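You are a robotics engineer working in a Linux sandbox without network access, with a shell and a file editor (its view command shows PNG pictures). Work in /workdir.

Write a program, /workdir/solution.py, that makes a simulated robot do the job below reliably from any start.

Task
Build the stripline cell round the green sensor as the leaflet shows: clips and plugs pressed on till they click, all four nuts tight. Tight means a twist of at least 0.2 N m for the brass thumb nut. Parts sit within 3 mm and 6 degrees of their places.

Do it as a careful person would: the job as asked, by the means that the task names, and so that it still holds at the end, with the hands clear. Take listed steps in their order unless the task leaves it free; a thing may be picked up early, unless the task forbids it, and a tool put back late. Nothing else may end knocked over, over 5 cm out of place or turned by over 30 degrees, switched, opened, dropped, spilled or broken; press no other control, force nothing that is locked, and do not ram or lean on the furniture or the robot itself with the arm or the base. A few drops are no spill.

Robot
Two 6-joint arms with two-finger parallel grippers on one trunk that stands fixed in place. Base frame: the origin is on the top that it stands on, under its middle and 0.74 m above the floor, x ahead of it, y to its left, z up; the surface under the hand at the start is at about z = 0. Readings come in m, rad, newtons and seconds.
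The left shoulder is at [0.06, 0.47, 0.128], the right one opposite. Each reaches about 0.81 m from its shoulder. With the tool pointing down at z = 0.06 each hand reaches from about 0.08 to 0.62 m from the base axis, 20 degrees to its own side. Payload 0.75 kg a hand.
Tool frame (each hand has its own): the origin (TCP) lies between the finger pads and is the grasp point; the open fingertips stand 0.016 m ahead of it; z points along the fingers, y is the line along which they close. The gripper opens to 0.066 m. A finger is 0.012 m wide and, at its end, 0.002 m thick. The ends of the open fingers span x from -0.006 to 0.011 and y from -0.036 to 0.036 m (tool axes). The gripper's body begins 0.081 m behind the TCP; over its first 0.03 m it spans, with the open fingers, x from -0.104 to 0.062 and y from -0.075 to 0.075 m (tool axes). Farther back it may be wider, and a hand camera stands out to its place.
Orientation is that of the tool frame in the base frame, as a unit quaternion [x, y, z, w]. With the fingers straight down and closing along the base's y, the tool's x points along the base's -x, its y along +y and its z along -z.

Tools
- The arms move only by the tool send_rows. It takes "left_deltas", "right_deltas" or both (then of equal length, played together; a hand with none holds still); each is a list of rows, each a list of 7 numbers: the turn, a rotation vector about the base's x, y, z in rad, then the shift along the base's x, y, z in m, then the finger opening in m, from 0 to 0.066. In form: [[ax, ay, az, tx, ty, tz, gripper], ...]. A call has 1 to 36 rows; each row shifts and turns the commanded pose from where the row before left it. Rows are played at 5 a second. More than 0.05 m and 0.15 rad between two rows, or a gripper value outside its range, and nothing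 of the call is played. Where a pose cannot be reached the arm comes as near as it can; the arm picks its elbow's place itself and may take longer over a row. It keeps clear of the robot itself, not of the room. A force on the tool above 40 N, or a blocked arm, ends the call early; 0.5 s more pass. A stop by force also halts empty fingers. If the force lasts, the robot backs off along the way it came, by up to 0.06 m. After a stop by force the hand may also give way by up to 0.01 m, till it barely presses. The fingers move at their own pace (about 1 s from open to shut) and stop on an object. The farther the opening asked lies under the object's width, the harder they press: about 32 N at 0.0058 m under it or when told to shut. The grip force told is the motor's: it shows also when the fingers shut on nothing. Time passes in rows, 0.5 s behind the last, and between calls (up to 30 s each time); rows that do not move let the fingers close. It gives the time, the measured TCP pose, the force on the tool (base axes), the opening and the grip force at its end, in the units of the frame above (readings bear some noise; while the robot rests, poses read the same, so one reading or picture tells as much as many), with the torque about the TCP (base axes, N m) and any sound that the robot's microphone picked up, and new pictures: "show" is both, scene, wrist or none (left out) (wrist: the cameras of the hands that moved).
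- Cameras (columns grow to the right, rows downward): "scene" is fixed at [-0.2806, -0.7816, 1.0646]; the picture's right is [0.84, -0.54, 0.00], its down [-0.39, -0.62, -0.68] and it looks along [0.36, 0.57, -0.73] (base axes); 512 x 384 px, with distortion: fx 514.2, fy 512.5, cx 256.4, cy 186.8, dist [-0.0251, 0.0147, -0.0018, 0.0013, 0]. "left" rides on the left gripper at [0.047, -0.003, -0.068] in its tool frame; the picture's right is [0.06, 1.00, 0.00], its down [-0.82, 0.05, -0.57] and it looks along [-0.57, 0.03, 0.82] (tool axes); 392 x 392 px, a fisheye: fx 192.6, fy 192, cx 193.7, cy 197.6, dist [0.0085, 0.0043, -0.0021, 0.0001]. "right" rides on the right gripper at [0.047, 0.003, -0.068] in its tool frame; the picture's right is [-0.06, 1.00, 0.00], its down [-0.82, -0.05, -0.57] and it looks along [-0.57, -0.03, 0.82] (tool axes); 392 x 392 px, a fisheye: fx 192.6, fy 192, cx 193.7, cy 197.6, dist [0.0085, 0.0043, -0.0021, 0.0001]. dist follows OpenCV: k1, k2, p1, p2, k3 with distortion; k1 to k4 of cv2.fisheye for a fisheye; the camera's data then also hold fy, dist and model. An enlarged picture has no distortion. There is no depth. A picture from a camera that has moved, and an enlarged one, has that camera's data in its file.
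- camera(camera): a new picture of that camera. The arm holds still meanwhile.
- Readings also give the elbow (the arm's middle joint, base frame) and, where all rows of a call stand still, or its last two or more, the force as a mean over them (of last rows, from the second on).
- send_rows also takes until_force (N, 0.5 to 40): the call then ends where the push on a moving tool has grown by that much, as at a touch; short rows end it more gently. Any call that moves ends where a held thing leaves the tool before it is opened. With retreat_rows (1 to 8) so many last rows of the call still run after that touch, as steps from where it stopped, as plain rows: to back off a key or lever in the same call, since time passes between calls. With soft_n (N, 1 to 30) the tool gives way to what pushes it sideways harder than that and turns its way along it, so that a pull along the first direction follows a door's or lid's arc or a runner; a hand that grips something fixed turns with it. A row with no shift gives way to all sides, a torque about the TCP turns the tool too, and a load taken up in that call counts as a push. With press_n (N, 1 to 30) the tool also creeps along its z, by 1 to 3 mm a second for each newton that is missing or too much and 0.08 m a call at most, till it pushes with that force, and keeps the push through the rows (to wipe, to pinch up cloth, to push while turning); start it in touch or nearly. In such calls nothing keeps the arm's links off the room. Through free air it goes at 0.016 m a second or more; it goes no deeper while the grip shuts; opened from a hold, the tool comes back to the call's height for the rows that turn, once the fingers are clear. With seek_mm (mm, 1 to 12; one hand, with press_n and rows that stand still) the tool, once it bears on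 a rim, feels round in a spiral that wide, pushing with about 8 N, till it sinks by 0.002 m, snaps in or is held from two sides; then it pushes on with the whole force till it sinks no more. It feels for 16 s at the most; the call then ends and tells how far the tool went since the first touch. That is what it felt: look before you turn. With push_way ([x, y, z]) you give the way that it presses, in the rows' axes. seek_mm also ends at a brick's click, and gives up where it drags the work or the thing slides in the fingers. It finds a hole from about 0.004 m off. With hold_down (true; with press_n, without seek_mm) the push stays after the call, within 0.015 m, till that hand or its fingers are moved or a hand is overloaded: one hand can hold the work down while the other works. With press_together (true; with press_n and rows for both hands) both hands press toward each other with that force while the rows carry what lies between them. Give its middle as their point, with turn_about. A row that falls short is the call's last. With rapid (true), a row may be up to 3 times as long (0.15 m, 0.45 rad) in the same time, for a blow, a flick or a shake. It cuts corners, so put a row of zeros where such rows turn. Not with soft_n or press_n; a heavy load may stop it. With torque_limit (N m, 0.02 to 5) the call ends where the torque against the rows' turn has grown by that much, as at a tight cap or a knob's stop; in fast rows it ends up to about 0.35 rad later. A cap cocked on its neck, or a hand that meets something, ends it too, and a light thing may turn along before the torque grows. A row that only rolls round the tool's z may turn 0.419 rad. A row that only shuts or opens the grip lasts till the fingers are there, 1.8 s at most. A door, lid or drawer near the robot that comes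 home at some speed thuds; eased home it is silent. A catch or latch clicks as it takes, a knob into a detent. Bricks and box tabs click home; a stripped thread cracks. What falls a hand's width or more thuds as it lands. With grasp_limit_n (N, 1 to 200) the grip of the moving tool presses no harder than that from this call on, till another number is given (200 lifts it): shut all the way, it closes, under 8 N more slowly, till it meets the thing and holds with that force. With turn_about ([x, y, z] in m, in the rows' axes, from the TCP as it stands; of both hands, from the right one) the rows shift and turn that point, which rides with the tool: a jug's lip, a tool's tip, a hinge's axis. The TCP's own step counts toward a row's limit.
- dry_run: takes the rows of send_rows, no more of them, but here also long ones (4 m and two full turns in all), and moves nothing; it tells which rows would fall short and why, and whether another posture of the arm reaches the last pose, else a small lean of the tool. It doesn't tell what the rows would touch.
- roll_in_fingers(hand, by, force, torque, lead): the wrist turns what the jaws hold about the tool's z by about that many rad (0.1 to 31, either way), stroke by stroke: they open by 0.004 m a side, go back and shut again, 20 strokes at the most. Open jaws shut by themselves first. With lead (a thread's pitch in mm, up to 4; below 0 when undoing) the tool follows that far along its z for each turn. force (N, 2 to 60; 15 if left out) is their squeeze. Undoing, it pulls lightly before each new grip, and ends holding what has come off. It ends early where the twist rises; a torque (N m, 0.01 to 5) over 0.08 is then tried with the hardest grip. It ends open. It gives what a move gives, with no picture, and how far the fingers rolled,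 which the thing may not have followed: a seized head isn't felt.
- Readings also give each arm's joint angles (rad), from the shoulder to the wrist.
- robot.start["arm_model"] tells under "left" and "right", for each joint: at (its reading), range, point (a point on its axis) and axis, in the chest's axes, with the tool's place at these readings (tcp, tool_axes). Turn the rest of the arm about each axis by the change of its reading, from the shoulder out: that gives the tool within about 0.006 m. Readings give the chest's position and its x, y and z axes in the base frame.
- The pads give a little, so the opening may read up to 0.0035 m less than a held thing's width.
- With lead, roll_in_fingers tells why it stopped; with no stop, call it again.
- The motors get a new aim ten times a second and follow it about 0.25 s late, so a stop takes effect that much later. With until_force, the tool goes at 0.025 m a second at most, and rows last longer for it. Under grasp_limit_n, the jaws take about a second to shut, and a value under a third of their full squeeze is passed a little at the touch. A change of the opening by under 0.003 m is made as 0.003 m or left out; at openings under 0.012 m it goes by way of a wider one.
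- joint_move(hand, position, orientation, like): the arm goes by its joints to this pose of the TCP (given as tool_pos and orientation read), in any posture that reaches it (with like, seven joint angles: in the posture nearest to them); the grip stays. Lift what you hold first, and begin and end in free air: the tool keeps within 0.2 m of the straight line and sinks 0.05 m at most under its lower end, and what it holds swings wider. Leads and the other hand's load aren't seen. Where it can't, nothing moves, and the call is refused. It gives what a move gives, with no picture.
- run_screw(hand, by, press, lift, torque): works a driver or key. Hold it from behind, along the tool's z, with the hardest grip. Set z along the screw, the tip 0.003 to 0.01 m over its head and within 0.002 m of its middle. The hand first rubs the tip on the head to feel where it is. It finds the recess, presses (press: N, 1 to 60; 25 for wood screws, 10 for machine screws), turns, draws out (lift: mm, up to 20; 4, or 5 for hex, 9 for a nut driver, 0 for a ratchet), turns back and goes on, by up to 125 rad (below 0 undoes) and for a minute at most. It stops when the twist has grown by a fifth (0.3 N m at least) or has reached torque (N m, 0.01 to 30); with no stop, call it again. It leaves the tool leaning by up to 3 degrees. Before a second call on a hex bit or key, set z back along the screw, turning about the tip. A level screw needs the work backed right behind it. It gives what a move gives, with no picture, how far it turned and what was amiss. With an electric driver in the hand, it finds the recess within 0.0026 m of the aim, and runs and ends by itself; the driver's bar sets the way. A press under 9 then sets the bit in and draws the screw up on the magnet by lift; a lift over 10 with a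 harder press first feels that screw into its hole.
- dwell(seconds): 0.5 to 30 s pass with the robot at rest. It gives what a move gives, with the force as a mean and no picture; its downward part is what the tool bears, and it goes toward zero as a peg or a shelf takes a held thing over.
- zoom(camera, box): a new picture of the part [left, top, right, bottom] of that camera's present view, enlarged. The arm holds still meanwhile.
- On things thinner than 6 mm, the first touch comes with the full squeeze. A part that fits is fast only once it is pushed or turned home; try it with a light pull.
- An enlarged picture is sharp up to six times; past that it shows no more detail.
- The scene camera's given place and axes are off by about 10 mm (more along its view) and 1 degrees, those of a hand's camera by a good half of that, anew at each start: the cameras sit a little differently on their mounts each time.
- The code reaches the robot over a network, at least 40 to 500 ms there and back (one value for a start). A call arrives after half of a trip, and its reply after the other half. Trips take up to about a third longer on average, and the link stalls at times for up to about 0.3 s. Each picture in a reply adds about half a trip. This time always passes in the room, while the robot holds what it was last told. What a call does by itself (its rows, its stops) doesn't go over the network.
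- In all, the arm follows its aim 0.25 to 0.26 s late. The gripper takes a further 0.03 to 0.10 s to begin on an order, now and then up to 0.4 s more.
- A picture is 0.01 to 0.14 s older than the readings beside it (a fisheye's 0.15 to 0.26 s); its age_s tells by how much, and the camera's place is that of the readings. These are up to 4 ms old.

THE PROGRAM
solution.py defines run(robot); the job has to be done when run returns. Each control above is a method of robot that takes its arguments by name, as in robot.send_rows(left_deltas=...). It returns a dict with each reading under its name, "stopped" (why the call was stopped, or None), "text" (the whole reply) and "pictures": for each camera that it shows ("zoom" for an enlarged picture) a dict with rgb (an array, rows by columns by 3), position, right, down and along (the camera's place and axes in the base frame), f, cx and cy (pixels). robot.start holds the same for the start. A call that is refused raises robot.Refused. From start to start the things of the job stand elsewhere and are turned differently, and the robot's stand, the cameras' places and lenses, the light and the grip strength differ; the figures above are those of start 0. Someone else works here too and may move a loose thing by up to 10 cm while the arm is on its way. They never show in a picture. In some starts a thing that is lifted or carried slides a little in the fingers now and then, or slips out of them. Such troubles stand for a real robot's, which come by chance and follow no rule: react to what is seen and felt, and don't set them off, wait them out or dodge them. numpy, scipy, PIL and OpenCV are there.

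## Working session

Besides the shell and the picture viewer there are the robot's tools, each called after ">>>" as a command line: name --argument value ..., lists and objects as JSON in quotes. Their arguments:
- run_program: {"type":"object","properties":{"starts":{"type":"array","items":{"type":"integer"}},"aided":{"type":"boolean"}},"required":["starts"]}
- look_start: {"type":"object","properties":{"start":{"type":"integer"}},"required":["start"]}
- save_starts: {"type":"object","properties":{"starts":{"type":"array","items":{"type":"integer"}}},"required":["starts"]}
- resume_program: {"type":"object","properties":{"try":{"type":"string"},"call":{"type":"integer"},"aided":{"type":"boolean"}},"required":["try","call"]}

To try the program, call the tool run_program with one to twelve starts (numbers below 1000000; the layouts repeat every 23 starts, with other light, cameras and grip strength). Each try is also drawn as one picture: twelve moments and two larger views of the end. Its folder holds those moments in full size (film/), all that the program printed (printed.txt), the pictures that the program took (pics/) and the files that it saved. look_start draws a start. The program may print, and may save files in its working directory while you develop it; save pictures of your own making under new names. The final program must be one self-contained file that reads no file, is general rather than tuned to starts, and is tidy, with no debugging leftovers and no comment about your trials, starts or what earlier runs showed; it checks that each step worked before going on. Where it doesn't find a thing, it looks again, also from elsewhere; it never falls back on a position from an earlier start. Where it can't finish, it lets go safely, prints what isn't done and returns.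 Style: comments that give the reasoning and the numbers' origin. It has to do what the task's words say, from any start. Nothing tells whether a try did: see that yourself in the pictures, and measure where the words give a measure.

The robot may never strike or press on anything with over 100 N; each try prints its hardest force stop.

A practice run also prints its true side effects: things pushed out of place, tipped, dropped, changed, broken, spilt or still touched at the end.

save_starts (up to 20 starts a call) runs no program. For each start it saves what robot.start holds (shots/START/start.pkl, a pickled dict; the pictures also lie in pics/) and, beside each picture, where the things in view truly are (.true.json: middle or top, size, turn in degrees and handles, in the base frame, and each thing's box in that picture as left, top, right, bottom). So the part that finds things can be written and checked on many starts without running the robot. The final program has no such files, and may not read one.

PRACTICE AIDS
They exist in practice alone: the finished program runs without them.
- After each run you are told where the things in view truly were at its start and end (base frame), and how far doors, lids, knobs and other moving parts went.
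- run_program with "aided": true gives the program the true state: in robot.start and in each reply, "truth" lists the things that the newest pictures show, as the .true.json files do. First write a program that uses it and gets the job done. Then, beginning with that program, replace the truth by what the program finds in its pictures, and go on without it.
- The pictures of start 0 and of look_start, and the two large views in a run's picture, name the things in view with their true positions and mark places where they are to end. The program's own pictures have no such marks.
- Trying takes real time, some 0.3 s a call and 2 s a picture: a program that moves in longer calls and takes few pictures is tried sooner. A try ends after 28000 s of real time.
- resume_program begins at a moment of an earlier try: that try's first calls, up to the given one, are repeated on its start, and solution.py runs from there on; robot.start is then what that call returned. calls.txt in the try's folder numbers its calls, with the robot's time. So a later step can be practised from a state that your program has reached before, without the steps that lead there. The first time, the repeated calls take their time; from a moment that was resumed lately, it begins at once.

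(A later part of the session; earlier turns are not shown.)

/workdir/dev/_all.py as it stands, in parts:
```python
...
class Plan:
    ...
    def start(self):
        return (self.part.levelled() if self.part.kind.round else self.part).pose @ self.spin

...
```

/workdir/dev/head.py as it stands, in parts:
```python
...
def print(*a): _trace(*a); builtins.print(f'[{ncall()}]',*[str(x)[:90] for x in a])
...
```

View /workdir/runs/069_start22/film.png

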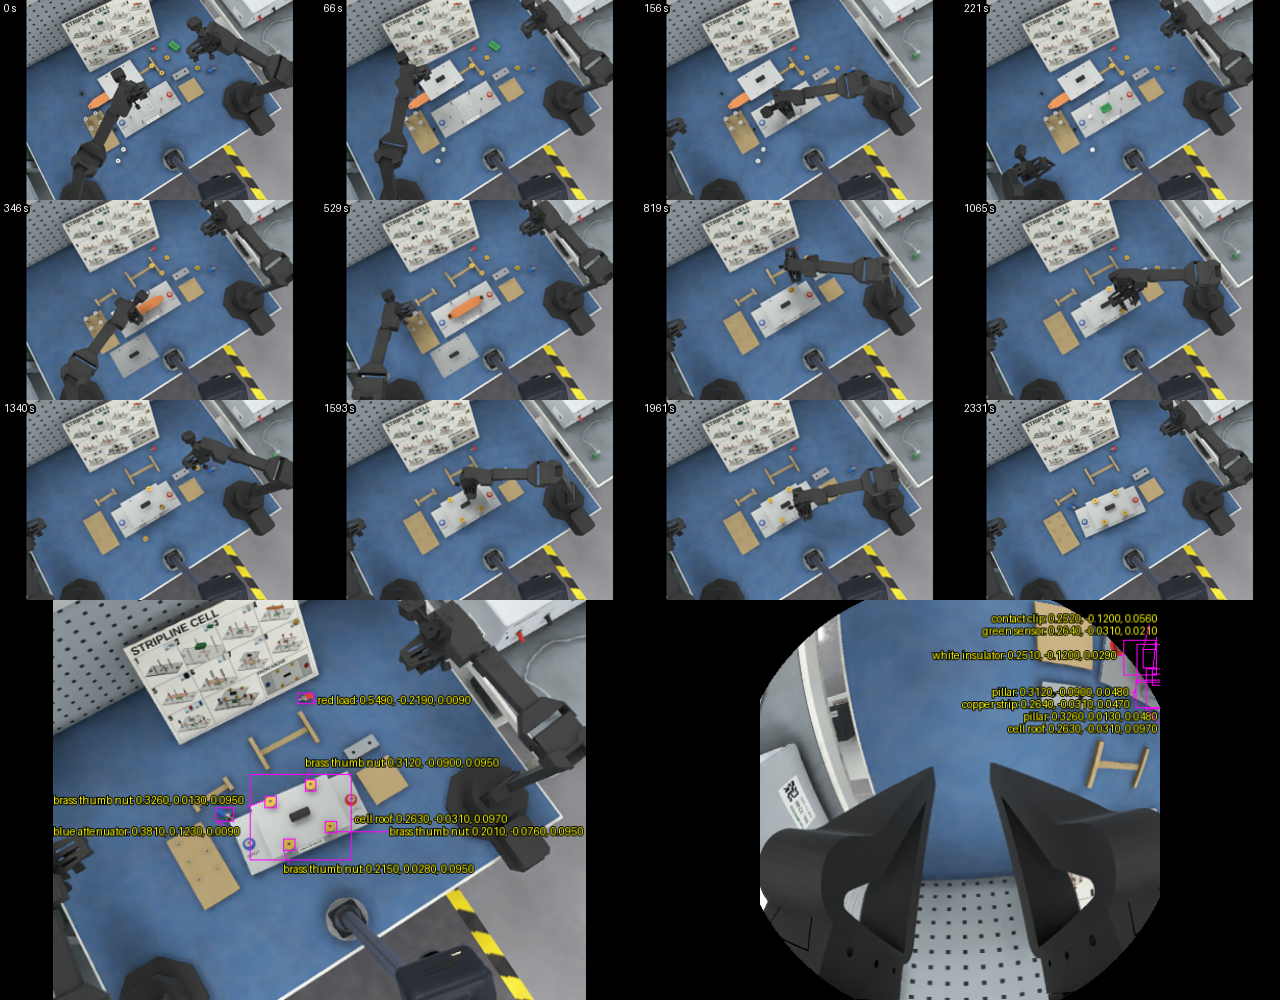

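```bash
cd /workdir && cat src/87_skills.py
```

```text
WRIST_END = 2.9                                          # the last joint turns 3.05 rad each way
RUN_DOWN = 12 * np.pi                                    # 6 mm from the thread's start to the roof, at 1 mm a turn
SWEEP_GAP = 8 * MM                                       # how far behind a part the fingertips come down to push it
ROOF_TOP = PLATE_TOP + NUT.seats[0][2, 3]


class Fitter(Worker):
    """Taking parts up and putting them on."""
    earlier_clicks = 0                                   # how many had been heard when the last part was put on

    @property
    def clicked(self):
        return sum(arm.clicks for arm in self.arms) > self.earlier_clicks

    def direct_plan(self, part, relief, ways):
        """The best way to bring the part straight to a seat that is still open, or None."""
        kind, plans = part.kind, []
        for seat in self.bench.open_seats(kind):
            goals = self.plate.pose @ seat @ (SPINS if kind.round else HALF_TURNS)
            plans.append(best_plan(ways, goals, relief, kind.entry + 0.03))
        return cheapest(plans)

    def relay_plan(self, part, relief, ways):
        """The best way to set the part down elsewhere, to be taken anew by the other hand or from another side."""
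        plans = []
        for stops in itertools.islice(self.bench.free_places(part.kind, relief), 14):
            for stop in stops:
                plan = best_plan(ways, stop.pose @ spins_of(stop), relief, 0.04)
                if plan:
                    grips = ways_to_take(self.arms, stop, relief)
                    onward = self.direct_plan(stop, relief, grips)
                    # If yet another stop is needed, the best is one where a hand can come from nearest its proper top.
                    from_below = min((way.grip[2, 2] for way in grips), default=1)
                    plan.cost += onward.cost if onward else 20 + norm(stop.middle - self.plate.at) + 4 * from_below
                    plan.direct = False
                    plans.append(plan)
            if sum(plan.cost < 6 for plan in plans) > 3:
                break
        return cheapest(plans)

    def plan(self, part, aside=False, holder=None):
        """How to go on with this part, loose or in the `holder`'s fingers; with `aside`, not to its seat."""
        relief = self.bench.relief([] if holder else [part])
        if holder:
            ways = [Plan(0, holder, part, frame(), inverse(part.pose), None)]
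        else:
            ways = ways_to_take(self.arms, part, relief)
        direct = None if aside else self.direct_plan(part, relief, ways)
        if direct and direct.cost < 4:
            return direct
        relay = self.relay_plan(part, relief, ways)
        if holder and not relay:                         # it may have slid in so far that the fingertips land first
            relay = self.relay_plan(part, Relief(relief.heights - 8 * MM, []), ways)
        return direct if direct and (not relay or direct.cost < relay.cost + 0.5) else relay

    def sweep_plan(self, part):
        """How the shut fingertips can move a part that no grip gets round to a place where one does, or None.

        They push it from behind, or drag it by its top where they have no room there. Where no other place would help,
        they drag it by its front edge to tip it over: best across its thinnest way, and onto its proper face.
        """
        relief, plans = self.bench.relief([part]), []
        level = unit(part.pose[:3, np.abs(part.pose[2, :3]).argmin()] * [1, 1, 0])      # one of its own axes
        for way, length in itertools.product(SPINS[::2, :3, :3] @ level, (0.018, 0.036, 0.054)):
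            steps = np.outer(np.linspace(0, length, 5), way)
            stops = shifted(part.pose, steps)
            points = apply(stops, part.kind.points)
            blocked = (relief.top(points) > points[..., 2] + 5 * MM).mean(1)      # what it touches seems to overlap it
            if blocked.max() > blocked[0] + 0.04:
                continue
            onward = ways_to_take(self.arms, part.moved(stops[-1]), relief)
            depth = -((part.corners - part.middle) @ way).min()
            spot = part.middle - way * (depth + SWEEP_GAP)
            spot[2] = max(relief.top(spot + steps, 6 * MM).max() + 1.5 * MM, part.bottom + 5 * MM)
            drag = not onward or spot[2] > part.top - 2 * MM
            if drag:
                spot = part.middle + way * (0 if onward else depth - 3 * MM)
                spot[2] = height_at(spot[None], [part])[0] + 4 * MM
                if np.isinf(spot[2]):                    # aslant to its faces, that spot lies beside it
                    continue
            outlook = onward[0].cost + 20 * length if onward else 10 + 500 * depth + way @ part.pose[:3, 2] - length
            poses = fingertips_at(spot, (0, -20, 20, -40, 40))
            for arm in self.arms:
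                costs = np.max([pose_costs(arm, shifted(poses, step), relief, 0, 0.04) for step in steps[::2]], 0)
                if np.isfinite(costs.min()):
                    plan = Plan(costs.min() + outlook + 3 * drag, arm, part, frame(), frame(), stops[-1])
                    plan.grip, plan.drag = inverse(plan.start) @ poses[costs.argmin()], drag
                    plans.append(plan)
        return cheapest(plans)

    def confirm(self, arm, part):
        """The part just put on its seat, as it is now seen. One view may deceive, so doubt calls for more."""
        seen = self.examine(arm, part)
        if seen and seen.trust > 0.4 and seen.sits_at(part.pose):
            return seen
        return self.bench.borne_out(self.look_round(part.middle), part, 0.35) or seen

    def approach(self, plan, replan):
        """Hover over the part till a close look bears the plan out; gives the plan as it then stands."""
        def alike(a, b, shift, turn):
            return norm(gap(a, b)[:3]) < shift and norm(gap(a, b)[3:]) < turn

        for looks in range(4):
            arm, hover = plan.arm, shifted(plan.pick, Z * 0.045)      # from there it shows beyond the fingertips
            arm.grip = opening_for(plan.part.kind)
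            self.travel(arm, hover)
            seen = self.examine(arm, plan.part)
            self.bench.replace(plan.part, seen)
            if not seen:
                arm.shunned.append(plan.pick)            # or it shows badly from here
                raise Trouble(f"the {plan.part.kind.name} is no longer where it was")
            if looks > 1 and alike(seen.pose, plan.part.pose, 5 * MM, 12 * DEG):
                plan.part = seen                         # two plans that are as good as each other may take turns
                return plan
            before, plan = plan, replan(seen)
            if not plan:
                raise Trouble(f"the {seen.kind.name} lies where it can't be taken")
            if plan.arm is arm and alike(plan.pick, before.pick, 15 * MM, 25 * DEG):
                return plan
        raise Trouble(f"the {seen.kind.name} looks different from each side")

    def come_down(self, arm, part, pick):
        """Lower the fingers past the part's top to this pose."""
        if norm(gap(pick, arm.pose)[[0, 1, 3, 4, 5]] * [1, 1, 0.05, 0.05, 0.05]) > 4 * MM:
            arm.line(shifted(pick, Z * 0.04))
        landing = max(part.top - tip_height(pick), 0)    # how far above the pick a finger could land on the part
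        arm.reach(shifted(pick, Z * (landing + 5 * MM)), 2 * MM, 3 * MM)
        # The arm is soft: if a finger does land, 12 mm more of the way press with only some 12 N.
        depth = min(landing, 12 * MM)
        if arm.line(shifted(pick, Z * (landing - depth)), 0.01, True) > 3 * MM + 0.45 * depth:
            raise Trouble(f"a finger landed on the {part.kind.name}")
        arm.reach(pick, 1.6 * MM, 1.5 * MM)
        if norm((arm.pose - pick)[:3, 3]) > 7 * MM:
            raise Trouble(f"the fingers can't get down at the {part.kind.name}")

    def grip(self, arm, part, pick):
        """Come down round the part and shut the fingers on it."""
        self.come_down(arm, part, pick)
        if part.kind is STRIP and tip_height(pick) > part.middle[2] - 4 * MM:      # it lies flat: touch down beside it
            arm.line(shifted(pick, Z * -4 * MM), 4 * MM, True)
            arm.bear(4)
            while arm.grip > STRIP.width:                # by degrees: on a slant, a fast finger rides over the low edge
                arm.set_grip(arm.grip - 3.1 * MM)
        arm.set_grip(0)
        if not arm.feels(part.kind):
            raise Trouble(f"the fingers did not get the {part.kind.name}")

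    def take(self, plan):
        arm, part = plan.arm, plan.part
        relief, least = self.bench.relief([part]), opening_for(part.kind)
        arm.grip = min((min(least + 8 * MM, OPEN), least),      # wider, if that costs no room
                       key=lambda opening: pose_costs(arm, plan.pick[None], relief, opening, 0.04)[0])
        self.bench.replace(part, None)                   # if it is missed, it has to be looked for anew
        with arm.trying(plan.pick):
            self.grip(arm, part, plan.pick)
        arm.held = part.moved(squared(inverse(arm.pose) @ plan.start))
        if part.kind is PILLAR and part.rest is UPRIGHT and part.bottom > 4 * MM:
            self.bench.pegs.append(Body(PEG, flat(*part.at)))
        if part.leans:                                   # the hold is slight: first ease its low edge clear
            arm.line(shifted(arm.pose, (Z - unit(part.pose[:3, 2] * [1, 1, 0])) * 4 * MM), 2 * MM)
        arm.line(shifted(arm.pose, Z * 0.04), 0.01)

    def sweep(self, plan):
        """Come down behind the part, or on it, with shut fingers, and move it to the plan's goal."""
        arm, way = plan.arm, (plan.goal - plan.part.pose)[:3, 3]
        arm.set_grip(0)
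        with arm.trying(plan.pick):
            self.come_down(arm, plan.part, plan.pick)
            if plan.drag:
                arm.line(shifted(plan.pick, Z * -6 * MM), 4 * MM, True)
                arm.bear(3, way)
            else:
                for step in np.linspace(0, way + unit(way) * (SWEEP_GAP - 4 * MM), 7)[1:]:
                    arm.line(shifted(plan.pick, step), 4 * MM, True)
                    if -arm.force @ unit(way) > 12:      # more than friction reads as: it would push other things along
                        break
        arm.bear(0)
        self.lift(arm)

    def check_hold(self, arm, view):
        """Measure how the part sits in the fingers."""
        def fit(swung, shift, tilt, reach):              # how far it may be off in the pads' plane (mm, degrees, mm)
            start = held.moved(view.tool @ frame(about(Y, swung * DEG), PAD) @ frame(p=-PAD) @ held.pose)
            prior = certainty(np.array([shift, 0.3, shift]) * MM, np.array([0.5, tilt, 0.5]) * DEG)
            part, _, trust = fit_body(views, start, behind, axes @ prior @ axes.T, reach * MM, rough=0.15 * MM)
            part.trust = trust * colours_agree(views, part, [])
            return part

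        held = arm.held.moved(squared(arm.held.pose))
        bounds = apply(view.tool, held.middle) + 1.1 * held.radius * AROUND
        views = [view if held.kind.large else arm.zoom(view, bounds)]
        axes, behind = np.kron(np.eye(2), view.tool[:3, :3]), self.bench.bodies()
        # It is as it was, unless the picture clearly shows that it has turned or slid.
        kept, *slid = fit(0, 1.5, 1, 2), fit(0, 4, 10, 3), fit(0, 6, 10, 8)
        best = max(kept, *slid, key=lambda part: part.trust + 0.015 * (part is kept))
        if best.trust < 0.55:                            # a fit doesn't find its way across more than about 20 degrees
            swung = [fit(angle, 4, 10, 4) for angle in (-50, -25, 25, 50)]
            best = max(best, *swung, key=lambda part: part.trust + 0.08 * (part is best))
        arm.held = best.moved(inverse(view.tool) @ best.pose)
        if norm(gap(arm.held.pose, held.pose)[3:]) > 15 * DEG:      # the hand may have no room to lean that far
            raise Trouble(f"the {held.kind.name} has turned in the fingers")

    def take_aim(self, arm, pose, spot):
        """Go to this pose, and trim the arm's model till it agrees with the plate, above all round this spot of it."""
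        hides = arm.held.kind is ROOF                    # only from 0.16 m aside does the camera see past it
        view = hides and self.look_from(arm, shifted(pose, self.plate.pose[:3, :3] @ [0.16, 0.1 * arm.sign, 0]))
        if view:
            self.follow_plate(arm, view)
        self.travel(arm, pose)
        view = arm.look()
        self.check_hold(arm, view)
        if hides:
            return
        self.follow_plate(arm, view)
        prior = certainty([1.5 * MM] * 3, [0.007] * 3)
        info, _ = fit_camera(view, self.bench.cell, arm.load(view.tool), prior, 3)
        arm.trim = view.tool @ inverse(arm.bent.pose(view.q))
        # The parts that are on have about 0.5 mm of play, so only the plate's own pins and studs count close up.
        prior = np.linalg.inv(np.linalg.inv(prior + info) + np.diag(np.square([0.7 * MM, 0.7 * MM, 0, 0, 0, 0])))
        view = arm.zoom(view, apply(self.plate.pose, spot) + 0.025 * AROUND)
        fit_camera(view, [self.plate], arm.load(view.tool) + self.bench.built, prior, 12)
        arm.trim = view.tool @ inverse(arm.bent.pose(view.q))

    def on_plate(self, pose):
        return inverse(self.plate.pose) @ pose

    def insert(self, arm, seat):
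        """Bring the held part down onto its seat (in the plate's frame); gives False if it doesn't find the way on."""
        kind, self.earlier_clicks = arm.held.kind, sum(arm.clicks for arm in self.arms)

        def above(height, aside=np.zeros(2)):
            return shifted(self.plate.pose @ seat, np.r_[aside, height]) @ inverse(arm.held.pose)

        def offset():
            return (arm.pose @ arm.held.pose - self.plate.pose @ seat)[:3, 3]

        # The chamfers catch a part that comes within about 1.2 mm. Where a light tap finds it blocked, the true
        # place is not that near, and the next tap goes to where it then most likely is.
        places = np.mgrid[-16:17, -16:17].transpose(1, 2, 0) * 0.25 * MM
        odds = (1 + np.square(places / MM).sum(-1) / 3) ** -3
        # Heights read about 1.5 mm high, and a plug's pin goes in by only 3.8 mm before it has to be pressed.
        rim, inside = kind.entry, kind.entry - (0.5 if kind in PLUGS else 3) * MM
        for attempt in range(9):
            if attempt % 3 == 0 or not kind.large:       # a small part that is blocked turns in the fingers
                self.take_aim(arm, above(kind.entry + 0.03), seat[:3, 3] + Z * kind.entry)
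            aim = places.reshape(-1, 2)[ndimage.gaussian_filter(odds, 3).argmax()]
            arm.reach(above(rim + 5 * MM, aim), 1.5 * MM, 3.5 * MM)
            start = offset()
            arm.line(above(rim - 2.5 * MM, aim), 4 * MM, True)
            if kind is SENSOR:                           # rubbed across its nest it tips in; rubbed along, it drops in
                self.rub(arm, above(0), 3 * MM)
                if offset()[2] > 1.2 * MM:
                    self.rub(arm, above(0), 4 * MM)
            for _ in range(2):
                if offset()[2] > inside:
                    arm.bear(7)
            if offset()[2] < inside:
                break
            for tried in (start, offset()):
                odds *= 1 - 0.6 * np.exp(-np.square((places - tried[:2]) / (1.2 * MM)).sum(-1))
            rim = np.clip(offset()[2], kind.entry, kind.entry + 4 * MM)
            arm.line(above(rim + 0.012, aim))
        else:
            arm.shunned.append(above(0))
            return False
        # Down in stages, lest a jam be pushed hard. A part jams while it is not far on, or is pushed sideways.
        nudges = [0 * X, X, -X, Y, -Y]
        while offset()[2] > kind.proud + 1.5 * MM and kind not in PLUGS and nudges:
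            height = offset()[2]
            stage = 0.012 if height > kind.entry - 0.02 else 0.026
            arm.line(above(max(height - stage, kind.proud - 2 * MM), offset()[:2]), 7 * MM, True)
            if offset()[2] < kind.proud + 3.5 * MM:
                break
            if offset()[2] > height - 2.5 * MM:
                arm.bear(9, nudges.pop(0) * 1.5 * MM)
        if offset()[2] > kind.proud + 0.012:
            raise Trouble(f"the {kind.name} sticks half way")
        if kind is ROOF:                                 # it can hang on its studs, 3 mm short of the pillars
            self.rub(arm, arm.pose, 2 * MM)
        if kind in PUSH_FITS:
            self.press(arm)
        return True

    def press(self, arm):
        """Press ever harder till it clicks: push fits take up to 25 N, and the robot stops at 40 N."""
        for force in (17, 23, 29):
            try:
                if not self.clicked:
                    arm.bear(force)
            except Trouble:
                if not self.clicked:                     # else it was the jolt of the click that stopped the arm
                    raise

    def rub(self, arm, pose, reach):
        """Push lightly, and slide the tool to both sides of this pose: across the plate, along it, and back."""
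        for way in (X, -X, Y, -Y, 0 * X):
            arm.bear(7, (self.plate.pose[:3, :3] @ way * reach + (pose - arm.pose)[:3, 3]) * [1, 1, 0])

    def set_down(self, arm, goal):
        """Put the held part on the bench. Its height is known to 3 mm, so the arm aims that much lower."""
        self.travel(arm, shifted(goal, Z * 0.035) @ inverse(arm.held.pose))
        self.check_hold(arm, arm.look())
        pose = goal @ inverse(arm.held.pose)
        tips = apply(pose, hand_points(arm.width)[0])[:, 2].min()
        for height in (5 * MM, -3 * MM):
            arm.line(shifted(pose, Z * (height - min(tips, 0))), 8 * MM, True)
        arm.bear(4)

    def let_go(self, arm, opening):
        force = 5 if arm.held and arm.held.kind in PUSH_FITS else 0      # the least pull may undo a push fit
        arm.held = None
        arm.bear(force)
        arm.trim = frame()
        arm.set_grip(opening)
        self.lift(arm)

    def lift(self, arm):
        """Rise by 40 mm. A command that lay deep in what was touched may need a second move to get there."""
        above = shifted(arm.pose, Z * 0.04)
        if arm.line(above) < -0.015:
            arm.line(above)

    def hand_for(self, poses, opening, but=()):
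        """The arm, and the one of these tool poses, that suit each other best."""
        relief = self.bench.relief(but)
        costs = np.array([pose_costs(arm, poses, relief, opening, 0.04) for arm in self.arms])
        if np.isinf(costs.min()):
            raise Trouble("neither hand can get there")
        side, best = np.unravel_index(costs.argmin(), costs.shape)
        return self.arms[side], poses[best]

    def hover(self, arm, pose, part):
        """Go over a tool pose at a part that is built in; gives that pose as a close look at the part corrects it."""
        self.travel(arm, shifted(pose, Z * 0.04))
        arm.settle_aim()
        own = inverse(part.pose) @ pose
        self.follow_plate(arm, arm.look())
        seen = self.examine(arm, part)
        if seen and seen.sits_at(part.pose):
            return shifted(part.pose @ own, (seen.middle - part.middle) * [1, 1, 0])
        if part.turned > np.pi or part.kind is ROOF:     # it can't have left its thread, or its four studs
            return part.pose @ own
        self.bench.built.remove(part)
        self.bench.replace(part, seen)
        raise Trouble(f"the {part.kind.name} is not on its seat")

    def press_home(self, part):
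        """Press on the part's top with the shut fingertips; in a grip it would slide from about 22 N on."""
        poses = fingertips_at(np.r_[part.at[:2], part.top], (0, -10, 10))
        arm, pose = self.hand_for(poses, opening_for(part.kind), [part])
        arm.grip = opening_for(part.kind)
        pose = self.hover(arm, pose, part)
        arm.set_grip(0)
        arm.reach(shifted(pose, Z * 6 * MM), 1.5 * MM, 3 * MM)
        arm.line(shifted(pose, Z * -2 * MM), 4 * MM, True)
        self.press(arm)
        arm.bear(0)
        self.lift(arm)
        if not self.clicked:
            arm.shunned.append(pose)
            raise Trouble(f"the {part.kind.name} does not click")

    def shake_roof(self, roof):
        """Take the roof by its handle, and rub it down onto the pillars."""
        arm, pose = self.hand_for(roof.pose @ HALF_TURNS @ grip_on(ROOF, 0), opening_for(ROOF), [roof])
        arm.grip = opening_for(ROOF)
        self.grip(arm, roof, self.hover(arm, pose, roof))
        self.rub(arm, arm.pose, 2 * MM)
        self.let_go(arm, opening_for(ROOF))

    def grip_nut(self, nut, wrist):
        """Grip a nut on its stud with the wrist at this angle; gives the arm, and what its friction reads as twist."""
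        # The nut has to be on the tool's axis, and the fingertips 5.5 mm over the roof in the end. As the nut runs
        # down between them, it draws them along by 0.4 of its way.
        spot = np.r_[nut.at[:2], ROOF_TOP + 5.5 * MM + 0.4 * (nut.at[2] - ROOF_TOP) + FINGER[0][0, 2]]
        arm, pose = self.hand_for(frame(p=spot) @ SPINS @ frame(INVERTED), opening_for(NUT), [nut])
        pose = pose @ frame(about(Z, wrist - arm.bent.solve(pose)[5] * arm.chain.senses[5]))
        pose = pose @ frame(p=-0.8 * MM * X)             # the pads' middle is a little off that axis
        arm.grip, idle = opening_for(NUT), []
        pose = self.hover(arm, pose, nut)
        for _ in range(4):
            arm.roll(0.02)
            idle.append(arm.twist)
        self.grip(arm, nut, pose)
        return arm, np.mean(idle[1:])

    def turn_nut(self, arm, nut, angle, **options):
        """Turn the gripped nut on, with a new grip first if the wrist has no room; gives False if it blocked."""
        if arm.wrist + angle > WRIST_END + 0.05:
            arm.set_grip(opening_for(NUT))
            arm.roll(-WRIST_END - arm.wrist)
            arm.set_grip(0)
        if not arm.feels(NUT):
            raise Trouble("the nut has left the fingers")
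        start = arm.wrist
        free = arm.roll(angle, **options)
        nut.turned += arm.wrist - start
        nut.pose = flat(*nut.at[:2], ROOF_TOP + NUT.proud * max(1 - nut.turned / RUN_DOWN, 0))
        return free

    def screw(self, nut):
        """Run the nut down and tighten it."""
        arm, idle = self.grip_nut(nut, -WRIST_END)
        free, snug = True, nut.turned > RUN_DOWN - 3
        while free and nut.turned < RUN_DOWN - 3:
            first = nut.turned < 1                       # the thread takes only under a light push
            if first:
                arm.bear(4)
            stroke = min(2 * WRIST_END, RUN_DOWN - 2.5 - nut.turned)
            free = self.turn_nut(arm, nut, stroke, torque_limit=0.2) and arm.twist - idle < 0.2
            if first:
                arm.bear(0)
        # On its seat the nut's twist grows by 0.7 N m for each rad. A reading scatters by 0.025 N m, so the last two
        # count. From about 0.35 N m on the pads ride over the nut's corners, so they are not turned on for long.
        twists, strained, wary = [0, 0], 0, 14 if snug else 4
        while min(twists[-2:]) < 0.27 and strained < 16 and len(twists) < 110:
            strained = strained + 1 if max(twists[-2:]) > 0.12 else 0
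            self.turn_nut(arm, nut, 0.04 if strained or len(twists) < wary else 0.2)
            twists.append(arm.twist - idle)
        self.let_go(arm, opening_for(NUT))
        if np.minimum(twists[1:], twists[:-1]).max() < 0.22:      # the 0.2 N m that are asked for, and that scatter
            nut.turned = min(nut.turned, RUN_DOWN - 4)
            raise Trouble("a nut does not get tight")

    def loosen(self, nut):
        """Back the nut off by nearly a turn."""
        arm, _ = self.grip_nut(nut, WRIST_END)
        self.turn_nut(arm, nut, -2 * WRIST_END)
        self.let_go(arm, opening_for(NUT))
```

```bash
cd /workdir && cat src/90_run.py; cat src/80_plan.py
```

```text
class Builder(Fitter):
    """The leaflet's steps, each tried anew while there is hope."""

    def __init__(self, robot):
        super().__init__(robot)
        self.troubles = (Trouble, robot.Refused)
        self.done = []

    @property
    def holder(self):
        return next((arm for arm in self.arms if arm.held), None)

    def persist(self, step, *arguments, tries=5):
        """Do a step; after a trouble, get the hands free of the work and begin it again."""
        for attempt in range(tries):
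            try:
                return step(*arguments)
            except self.troubles as trouble:
                print(f"Trouble: {trouble}")
                self.recover()
                if attempt == tries - 1:
                    raise

    def recover(self):
        for arm in self.arms:
            if arm in self.parked:
                continue
            with contextlib.suppress(*self.troubles):
                arm.bear(0)
                if arm.held and not arm.feels(arm.held.kind):
                    arm.held, self.last_spot = None, arm.pose[:3, 3]
                if not arm.held and arm.grip < arm.width - 2 * MM:      # shut on something that it isn't to carry
                    arm.set_grip(min(arm.width + 0.01, OPEN))
                if arm.pose[2, 3] < 0.16:
                    self.lift(arm)

    def dislodge(self, part):
        """Push a part out from where no grip gets round it. Whether or not that works, it is looked for anew."""
        plan = self.sweep_plan(part)
        if plan:
            plan = self.approach(plan, self.sweep_plan)
            self.sweep(plan)
            part = plan.part
        self.last_spot = part.middle
        self.bench.replace(part, None)

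    def fetch(self, kind, aside):
        """Take up a part of this kind; gives the plan for it."""
        def replan(part):
            return self.plan(part, aside)
        plan = cheapest(map(replan, self.bench.lying(kind)))
        if not plan:
            self.dislodge(self.bench.lying(kind)[0])
            raise Trouble(f"the {kind.name} lay where it couldn't be taken")
        plan = self.approach(plan, replan)
        self.take(plan)
        return plan

    def locate(self, kind):
        """See to it that a part of this kind is in hand, or that it is known where they all are."""
        if not self.holder and self.bench.missing(kind):
            self.hunt(kind, self.last_spot)

    def move(self, kind, aside=False):
        """Bring a part of this kind a stage on: onto its seat, or to a place from where that can be done."""
        plan = self.plan(self.holder.held, aside, self.holder) if self.holder else self.fetch(kind, aside)
        if not plan:
            raise Trouble(f"the {kind.name} can't be put anywhere as it is held")
        if plan.direct:
            seat = self.on_plate(plan.goal)
            if not self.insert(plan.arm, seat):          # a new grip may do better
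                return self.move(kind, aside=True)
            part = self.bench.seated(kind, seat)
        else:
            self.set_down(plan.arm, plan.goal)
            part = Part(kind, plan.goal)
        self.bench.loose.append(part)
        self.let_go(plan.arm, opening_for(kind))
        if plan.direct and not self.clicked:
            self.bench.replace(part, self.confirm(plan.arm, part))

    def fit(self, kind):
        """Put one part of this kind on its seat, by way of the bench where no hand can do it in one go."""
        for _ in range(6):
            self.locate(kind)
            if self.bench.adopt(kind):
                return
            self.move(kind)
        raise Trouble(f"no way was found to bring the {kind.name} to its seat")

    def uncover_strip(self):
        """The roof may have slid onto the strip, and may hide it."""
        under, strips = Relief.of(self.bench.lying(ROOF)), self.bench.lying(STRIP)
        if self.holder or not strips or under.top(apply(strips[0].pose, STRIP.points), 2 * MM).any():
            self.locate(ROOF)
            self.move(ROOF, aside=True)

    def build(self):
        self.persist(self.take_stock, tries=2)
        for kind in STEPS:
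            if kind is STRIP:
                self.persist(self.uncover_strip)
            for count in range(len(kind.seats)):
                self.persist(self.fill, kind, count + 1, tries=14)
            if kind is NUT:
                self.tighten_nuts()
            self.done.append(kind)

    def fill(self, kind, count):
        """See to it that this many parts of a kind are on their seats, and have clicked where they should."""
        while len(self.bench.on_seats(kind)) < count:
            self.fit(kind)
        if kind in PUSH_FITS and not self.clicked:
            self.press_home(self.bench.on_seats(kind)[-1])

    def tighten_next(self):
        """Tighten the nut that has the farthest to go; gives False if none is left."""
        self.fill(NUT, len(NUT.seats))
        nuts = self.bench.on_seats(NUT)
        nut = min(nuts, key=lambda nut: (nut.tight, nut.turned))
        if nut.tight:
            return False
        before = nut.turned
        self.screw(nut)
        if nut.turned - before > 1:                      # it may have drawn the roof away from under the others
            for other in nuts:
                other.tight = False
        nut.tight = nut.turned > RUN_DOWN - 5
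        if not nut.tight:                                # blocked nearly 1 mm early or more: the roof hangs on a stud
            for other in nuts:
                if other.turned:
                    self.loosen(other)
            self.shake_roof(*self.bench.on_seats(ROOF))
        return True

    def tighten_nuts(self):
        """Go round the nuts till each has been found tight after the last one that gave."""
        if all(self.persist(self.tighten_next) for _ in range(20)):
            raise Trouble("the nuts keep coming loose")

    def clear_off(self):
        """Put down what is still held, and take the hands away."""
        for arm in self.arms:
            with contextlib.suppress(*self.troubles):
                if arm.held:
                    self.persist(self.move, arm.held.kind, True, tries=2)
            with contextlib.suppress(*self.troubles):
                self.persist(self.park, arm, tries=2)


def run(robot):
    builder = Builder(robot)
    try:
        builder.build()
        print("The cell is built.")
    except builder.troubles:
        print("Not done:", ", ".join(kind.name for kind in STEPS if kind not in builder.done))
    builder.clear_off()


# ---------------------------------------------------------------------------------------------
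# Choosing grips and ways

PAD = np.array([3, 0, 11]) * MM                          # where the pads, which toe in, bear on a part
SPINS = frame(about(Z, np.arange(24) * 15 * DEG))
HALF_TURNS = SPINS[::12]
STEEPEST = 56 * DEG                                      # farther from upright, the hand's cameras meet the bench


def lean_of(T):
    return np.arccos(np.clip(-T[..., 2, 2], -1, 1))


def tip_height(T):
    return apply(T, FINGER[0])[:, 2].min()


def grip_on(kind, tilt):
    """The tool's pose in the part's frame: closing across it, and tilted about that line from above its top."""
    across = about(Z, 0 if kind.round else np.pi / 2)
    return frame(across @ about(Y, np.pi + tilt), Z * kind.hold) @ frame(p=-PAD)


def fingertips_at(point, leans):
    """Tool poses with the shut fingertips at this point, leaning by these angles (degrees) to all sides."""
    tips = frame(p=-FINGER[0][:2].mean(0))
    return np.concatenate([frame(p=point) @ SPINS @ frame(pointing(0, Y * lean * DEG)) @ tips for lean in leans])


def squared(hold):
    """The pads centre a part and square it to themselves; only within their plane is its pose in the tool free."""
    return frame(swing(hold[:3, :3] @ np.round(hold[1, :3]), Y) @ hold[:3, :3], hold[:3, 3] * [1, 0, 1])


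def spins_of(part):
    """The turns about its own axis that leave the part as it is, and the line across it level."""
    return SPINS if part.kind.round and part.rest is not LYING else HALF_TURNS


def opening_for(kind):
    return kind.width + 10 * MM                          # 5 mm a side: twice what sight and arm together are off by


def pose_costs(arm, poses, relief, opening, rise):
    """How awkward each tool pose is, coming down from `rise` above it (inf: it can't be done).

    Upright and in the open it costs next to nothing. A lean of 45 degrees adds about 1, and so do fingers that pass
    something by only 4 mm; a pose that has failed before adds 3. From 4 on, a detour is worth looking for.
    """
    q = arm.bent.solve(np.stack([poses, shifted(poses, Z * rise)]))
    room = arm.room(q).min(0)
    costs = np.full(len(poses), np.inf)
    chosen = np.flatnonzero((room > 0) & (lean_of(poses) < STEEPEST))
    chosen = chosen[relief.clears(arm.link_points(q[0, chosen]), 0.05, 0.04)]
    slim, bulky = (apply(poses[chosen], points) for points in hand_points(opening))
    extra = (np.maximum(0.022 - arm.foot_room(q).min(0), 0) / 0.01) ** 2      # that room is known to about 10 mm
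    for failed in arm.shunned:                           # a pose also counts for those below it
        extra += 3 * (norm(gap(poses, failed) / [0.02, 0.02, 0.08, 0.45, 0.45, 0.45], axis=-1) < 1)
    for aside, penalty in ((2, 2.0), (4, 0.8), (8, 0.25), (14, 0)):
        clear = relief.clears(slim, aside * MM, 1 * MM) & relief.clears(bulky, (aside + 6) * MM, (4 + aside) * MM)
        chosen, slim, bulky = chosen[clear], slim[clear], bulky[clear]
        costs[chosen] = penalty
    strain = 1.5 * (lean_of(poses) ** 2 + np.maximum(0.25 - room, 0))
    return costs + extra + strain + 0.1 * np.abs(q[0] - arm.q).max(1)


class Plan:
    """An arm takes the part, spun about its own axis by `spin`, with the tool at `grip`, and brings it to `goal`.

    That is a seat if the plan is `direct`, and else a place on the bench. A part that is swept, not carried,
    is pushed from behind, or with `drag` drawn along by its top.
    """

    def __init__(self, cost, arm, part, spin, grip, goal):
        self.cost, self.arm, self.part, self.spin, self.grip, self.goal = cost, arm, part, spin, grip, goal
        self.direct, self.drag = True, False

    @property
    def start(self):
        return (self.part.levelled() if self.part.kind.round else self.part).pose @ self.spin

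    @property
    def pick(self):
        return self.start @ self.grip


def cheapest(plans):
    return min(filter(None, plans), key=lambda plan: plan.cost, default=None)


def grip_offsets(part):
    """How a grip may lie off the part's middle (in its own frame), each with what that adds to the cost."""
    if part.kind is not STRIP:
        return [(frame(), 0)]
    # The strip's edges run parallel for 60 mm each way, but far from its middle its weight may turn it in the grip.
    # If it lies on one edge, a hand that leans 7 degrees less gets its 2 mm thick fingertip farther round that edge.
    slant = part.pose[2, 0]
    rolls = [(np.sign(slant) * 7 * DEG, 0), (0, 1.5)] if abs(slant) > np.sin(15 * DEG) else [(0, 0)]
    return [(frame(about(Y, roll), Y * along * MM), extra + abs(along) / 16)
            for roll, extra in rolls for along in range(-48, 49, 16)]


def ways_to_take(arms, part, relief):
    """For each arm and tilt of the grip, the best way to take the part, as plans without a goal."""
    kind, ways = part.kind, []
    pose = (part.levelled() if kind.round else part).pose
    spins = spins_of(part)
    tilts = (np.arange(-30, 31, 10) if kind.large else np.arange(-140, 141, 10)) * DEG
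    for tilt, (offset, extra) in itertools.product(tilts, grip_offsets(part)):
        poses = pose @ offset @ spins @ grip_on(kind, tilt)
        if lean_of(poses).min() > STEEPEST:
            continue
        slim = apply(poses, hand_points(opening_for(kind))[0])
        if kind is STRIP:                                # off its rest, there is no reaching below its edges
            floor = np.minimum(relief.top(slim, 2 * MM), part.bottom) + 1.1 * MM
        else:
            floor = part.bottom + 2.2 * MM
        poses = shifted(poses, np.outer(np.maximum((floor - slim[..., 2]).max(1), 0), Z))
        for arm in arms:
            costs = pose_costs(arm, poses, relief, opening_for(kind), 0.05) + extra
            best = costs.argmin()
            if np.isfinite(costs[best]):
                ways.append(Plan(costs[best], arm, part, spins[best], inverse(pose @ spins[best]) @ poses[best], None))
    return sorted(ways, key=lambda way: way.cost)


def best_plan(ways, goals, relief, rise):
    """The best of these ways that also brings the part to one of the goals, or None."""
    best = None
    for way in ways:
        if best and way.cost > best.cost:
            break
        costs = way.cost + pose_costs(way.arm, goals @ way.grip, relief, opening_for(way.part.kind), rise)
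        if costs.min() < (best.cost if best else np.inf):
            best = Plan(costs.min(), way.arm, way.part, way.spin, way.grip, goals[costs.argmin()])
    return best


def route(arm, goal, relief, load):
    """Joint angles that lead to the tool pose `goal`: straight up, across and straight down. None if there are none."""
    points = np.vstack([*hand_points(max(arm.grip, arm.width)), load])
    points = points[np.unique(points // 0.008, axis=0, return_index=True)[1]]

    tightest = min(-0.1, arm.room(arm.q) - 0.02)

    def clear(q, margin):
        there = apply(arm.bent.pose(q), points)
        high = there[..., 2].min(-1) > 2.5 * margin      # over the parts that may not be where they were seen
        return high & (arm.room(q) > tightest) & relief.clears(there, margin, margin) \
            & relief.clears(arm.link_points(q), 0.04 + margin, 0.03 + margin)

    def ladder(T):
        q = arm.solve(shifted(T, np.outer(np.arange(12) * 0.02, Z)))
        return q[:1 + np.cumprod(arm.room(q[1:]) > 0).sum()]

    def detours(a, b):
        yield []
        middle = (a + b) / 2
        for radius, height in ((0.35, 0.2), (0.45, 0.2), (0.3, 0.26), (0.22, 0.18)):
            spot = arm.chain.shoulder * [1, 1, 0] + about(Z, middle[0] * arm.chain.senses[0]) @ [radius, 0, height]
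            yield [np.r_[arm.solve(frame(pointing(0), spot))[:5], middle[5]]]

    up, down = ladder(arm.pose), ladder(goal)
    for margin in (0.024, 0.014, 0.008):                 # as wide as it can be had; the arm may hang 8 mm low
        free_up, free_down = (np.flatnonzero(clear(steps, margin)) for steps in (up, down))
        paths = []
        for higher in range(0, 9, 2) if len(free_up) and len(free_down) else ():
            i, j = (free[min(higher, len(free) - 1)] for free in (free_up, free_down))
            paths += [(i, j, arm.joint_path([up[i], *via, down[j]])) for via in detours(up[i], down[j])]
        for i, j, across in sorted(paths, key=lambda path: path[0] + path[1] + len(path[2])):
            if clear(np.linspace(np.vstack([up[i], across[:-1]]), across, 3)[1:].reshape(-1, 6), margin).all():
                # The arm cuts corners, so it waits a row at each.
                return np.vstack([up[1:i + 1], up[i:i + 1][:i], across, down[:j + 1][::-1][:j and None]])
    return None
```

```bash
cd /workdir && cp solution.py tmp/clean_069.py && cat > solution.py <<'E'
def run(robot):
    print(robot.start["text"][:1500])
E
sed -n 325,370p runs/069_start301/calls.txt | tr '\n' ';'; echo; grep -n "joint_move" runs/069_start22/calls.txt | tr '\n' ';'; ls runs/069_start301/pics | tail -8; ls runs/069_start22/pics | tail -30 | tr '\n' ' '
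```

```text
325 518.5 s zoom;326 520.4 s send_rows;327 521.6 s send_rows;328 522.9 s send_rows;329 524.2 s send_rows;330 525.9 s send_rows;331 527.6 s send_rows;332 529.1 s send_rows;333 530.2 s send_rows;334 531.3 s send_rows;335 532.5 s send_rows;336 532.7 s camera;337 533.0 s zoom;338 537.5 s send_rows;339 537.7 s camera;340 538.0 s zoom;341 540.8 s send_rows;342 542.1 s send_rows;343 543.3 s send_rows;344 544.4 s send_rows;345 545.5 s send_rows;346 546.6 s send_rows;347 547.9 s send_rows;348 549.6 s send_rows;349 553.6 s send_rows;350 553.7 s camera;351 554.0 s zoom;352 555.0 s zoom;353 556.8 s send_rows;354 558.1 s send_rows;355 559.8 s send_rows;356 561.5 s send_rows;357 562.5 s send_rows;358 564.2 s send_rows;359 564.3 s camera;360 564.6 s zoom;361 565.7 s zoom;362 567.5 s send_rows;363 568.8 s send_rows;364 570.5 s send_rows;365 572.2 s send_rows;366 573.2 s send_rows;367 574.2 s joint_move;368 575.5 s send_rows;369 577.5 s send_rows;370 579.4 s send_rows;
16:16 37.7 s joint_move;519:519 767.2 s joint_move;545:545 810.5 s joint_move;606:606 918.6 s joint_move;910:910 1399.9 s joint_move;1007:1007 1578.9 s joint_move;1040:1040 1635.2 s joint_move;1041:1041 1636.0 s joint_move;1061:1061 1667.2 s joint_move;1079:1079 1695.2 s joint_move;1148:1148 1807.4 s joint_move;1216:1216 1914.9 s joint_move;1281:1281 2011.9 s joint_move;1305:1305 2047.2 s joint_move;1350:1350 2099.0 s joint_move;1376:1376 2131.6 s joint_move;1396:1396 2151.0 s joint_move;1519:1519 2316.0 s joint_move;390_zoom.json
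390_zoom.png
397_left.json
397_left.png
398_zoom.json
398_zoom.png
399_zoom.json
399_zoom.png
961_left.json 961_left.png 963_left.json 963_left.png 966_left.json 966_left.png 969_left.json 969_left.png 970_zoom.json 970_zoom.png 978_left.json 978_left.png 979_zoom.json 979_zoom.png 980_zoom.json 980_zoom.png 987_left.json 987_left.png 988_zoom.json 988_zoom.png 990_left.json 990_left.png 993_left.json 993_left.png 995_left.json 995_left.png 998_right.json 998_right.png 999_zoom.json 999_zoom.png 
```

>>> resume_program --try "069_start301" --call 365

```text
start 301: the program ran to its end; ended at 572 s after 0 calls; force stops 1, the hardest at 40 N; side effects: cell pillar is still touched; picture: runs/070_start301/film.png
truly, at the start (base frame, m): pillar middle [0.383, 0.279, 0.044], turned -174.0 degrees; pillar middle [0.389, 0.228, 0.044], turned -174.0 degrees; pillar middle [0.332, 0.274, 0.044], turned -174.0 degrees; pillar middle [0.337, 0.222, 0.044], turned -174.0 degrees; white insulator middle [0.157, 0.169, 0.017], turned -71.0 degrees; white insulator middle [0.466, 0.285, 0.017], turned 24.0 degrees; green sensor middle [0.498, -0.322, 0.009], turned -76.0 degrees; copper strip middle [0.474, 0.108, 0.013], turned -87.0 degrees; cell roof middle [0.498, -0.117, 0.026], turned 91.0 degrees; brass thumb nut middle [0.427, -0.392, 0.009], turned 47.0 degrees; brass thumb nut middle [0.309, -0.367, 0.009], turned 64.0 degrees; brass thumb nut middle [0.393, -0.185, 0.009], turned -63.0 degrees; brass thumb nut middle [0.178, -0.4, 0.009], turned 73.0 degrees; contact clip middle [0.402, 0.101, 0.008], turned 120.0 degrees; contact clip middle [0.401, 0.058, 0.008], turned -167.0 degrees; blue attenuator middle [0.156, -0.31, 0.009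], turned -115.0 degrees
truly, at the end (base frame, m): pillar middle [0.229, 0.032, 0.048], turned -174.0 degrees; pillar middle [0.228, -0.075, 0.135], turned -124.0 degrees; pillar middle [0.33, 0.275, 0.044], turned -173.0 degrees; pillar middle [0.341, 0.032, 0.048], turned -159.0 degrees; white insulator middle [0.285, -0.11, 0.029], turned -132.0 degrees; white insulator middle [0.285, 0.07, 0.029], turned 9.0 degrees; copper strip middle [0.285, -0.02, 0.047], turned -90.0 degrees; cell roof middle [0.498, -0.117, 0.026], turned 91.0 degrees; brass thumb nut middle [0.427, -0.392, 0.009], turned 47.0 degrees; brass thumb nut middle [0.309, -0.367, 0.009], turned 64.0 degrees; brass thumb nut middle [0.393, -0.185, 0.009], turned -63.0 degrees; brass thumb nut middle [0.178, -0.4, 0.009], turned 73.0 degrees; contact clip middle [0.285, 0.07, 0.056], turned 120.0 degrees; contact clip middle [0.285, -0.11, 0.056], turned 147.0 degrees; blue attenuator middle [0.156, -0.31, 0.009], turned -115.0 degrees; red load middle [0.528, -0.249, 0.009], turned 5.0 degrees
t: 572.2
left_tool_pos: [0.2241, -0.0751, 0.1703]
left_orientation: [0.727, -0.684, 0.022, 0.055]
left_wrist_force: [3.6, -8.2, 13.9]
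left_mean force: [2.98, -8.06, 13.46]
left_wrist_torque: [0.09, -0.02, -0.13]
left_gripper_width: 0.0163
left_grip_force: 27.3
left_joint angles: [1.251, 0.834, 0.0, 0.457, 0.079, 1.758, 2.899]
left_elbow: [0.142, 0.2209, 0.2861]
right_tool_pos: [0.3824, -0.4403, 0.245]
right_orientation: [0.014, 1.0, 0.015, 0.019]
right_wrist_force: [0.1, -0.1, 0.1]
right_mean force: [0.11, 0.34, 0.22]
right_wrist_torque: [-0.01, -0.01, -0.07]
right_gripper_width: 0.0
right_grip_force: 18.7
right_joint angles: [0.075, -0.145, 0.0, 1.679, 0.026, 1.566, 0.101]
right_elbow: [0.0749, -0.469, 0.4331]
left joints allow a turn about the tool's z of: [5.934, 0.0]
chest position: [-0.0001, 0.0001, 0.1281]
chest axes: [[1.0, 0.0, 0.0001], [0.0, 1.0, 0.0], [-0.0001, 0.0, 1.0]]
stops so far: 1, the hardest at 40 N
```

>>> resume_program --try "069_start301" --call 369

```text
start 301: the program ran to its end; ended at 578 s after 0 calls; force stops 0; side effects: cell pillar is still touched; picture: runs/071_start301/film.png
truly, at the start (base frame, m): pillar middle [0.383, 0.279, 0.044], turned -174.0 degrees; pillar middle [0.389, 0.228, 0.044], turned -174.0 degrees; pillar middle [0.332, 0.274, 0.044], turned -174.0 degrees; pillar middle [0.337, 0.222, 0.044], turned -174.0 degrees; white insulator middle [0.157, 0.169, 0.017], turned -71.0 degrees; white insulator middle [0.466, 0.285, 0.017], turned 24.0 degrees; green sensor middle [0.498, -0.322, 0.009], turned -76.0 degrees; copper strip middle [0.474, 0.108, 0.013], turned -87.0 degrees; cell roof middle [0.498, -0.117, 0.026], turned 91.0 degrees; brass thumb nut middle [0.427, -0.392, 0.009], turned 47.0 degrees; brass thumb nut middle [0.309, -0.367, 0.009], turned 64.0 degrees; brass thumb nut middle [0.393, -0.185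, 0.009], turned -63.0 degrees; brass thumb nut middle [0.178, -0.4, 0.009], turned 73.0 degrees; contact clip middle [0.402, 0.101, 0.008], turned 120.0 degrees; contact clip middle [0.401, 0.058, 0.008], turned -167.0 degrees; blue attenuator middle [0.156, -0.31, 0.009], turned -115.0 degrees
truly, at the end (base frame, m): pillar middle [0.229, 0.032, 0.048], turned -174.0 degrees; pillar middle [0.226, -0.074, 0.135], turned -124.0 degrees; pillar middle [0.33, 0.275, 0.044], turned -173.0 degrees; pillar middle [0.341, 0.032, 0.048], turned -159.0 degrees; white insulator middle [0.285, -0.11, 0.029], turned -132.0 degrees; copper strip middle [0.285, -0.02, 0.047], turned -90.0 degrees; cell roof middle [0.498, -0.117, 0.026], turned 91.0 degrees; brass thumb nut middle [0.427, -0.392, 0.009], turned 47.0 degrees; brass thumb nut middle [0.309, -0.367, 0.009], turned 64.0 degrees; brass thumb nut middle [0.393, -0.185, 0.009], turned -63.0 degrees; brass thumb nut middle [0.178, -0.4, 0.009], turned 73.0 degrees; contact clip middle [0.285, -0.11, 0.056], turned 147.0 degrees; blue attenuator middle [0.156, -0.31, 0.009], turned -115.0 degrees; red load middle [0.528, -0.249, 0.009], turned 5.0 degrees; cell base middle [0.285, -0.02, 0.05], turned -90.0 degrees; brass nut board middle [0.25, -0.27, 0.004], turned -90.0 degrees
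t: 577.5
left_tool_pos: [0.2232, -0.0745, 0.1701]
left_orientation: [0.725, -0.686, 0.014, 0.054]
left_wrist_force: [5.5, -14.5, 5.8]
left_wrist_torque: [0.03, -0.02, 0.03]
left_gripper_width: 0.0163
left_grip_force: 26.8
left_joint angles: [1.251, 0.869, 0.0, 0.389, 0.084, 1.806, 2.899]
left_elbow: [0.1438, 0.2159, 0.2761]
right_tool_pos: [0.3823, -0.4405, 0.2452]
right_orientation: [0.014, 1.0, 0.015, 0.02]
right_wrist_force: [0.1, 0.3, -0.5]
right_wrist_torque: [-0.01, -0.01, -0.02]
right_gripper_width: 0.0
right_grip_force: 18.3
right_joint angles: [0.075, -0.145, 0.0, 1.679, 0.026, 1.566, 0.101]
right_elbow: [0.0751, -0.4689, 0.4329]
left joints allow a turn about the tool's z of: [5.934, 0.0]
chest position: [-0.0001, 0.0001, 0.1281]
chest axes: [[1.0, 0.0, 0.0], [0.0, 1.0, 0.0], [0.0, 0.0, 1.0]]
stops so far: 1, the hardest at 40 N
```

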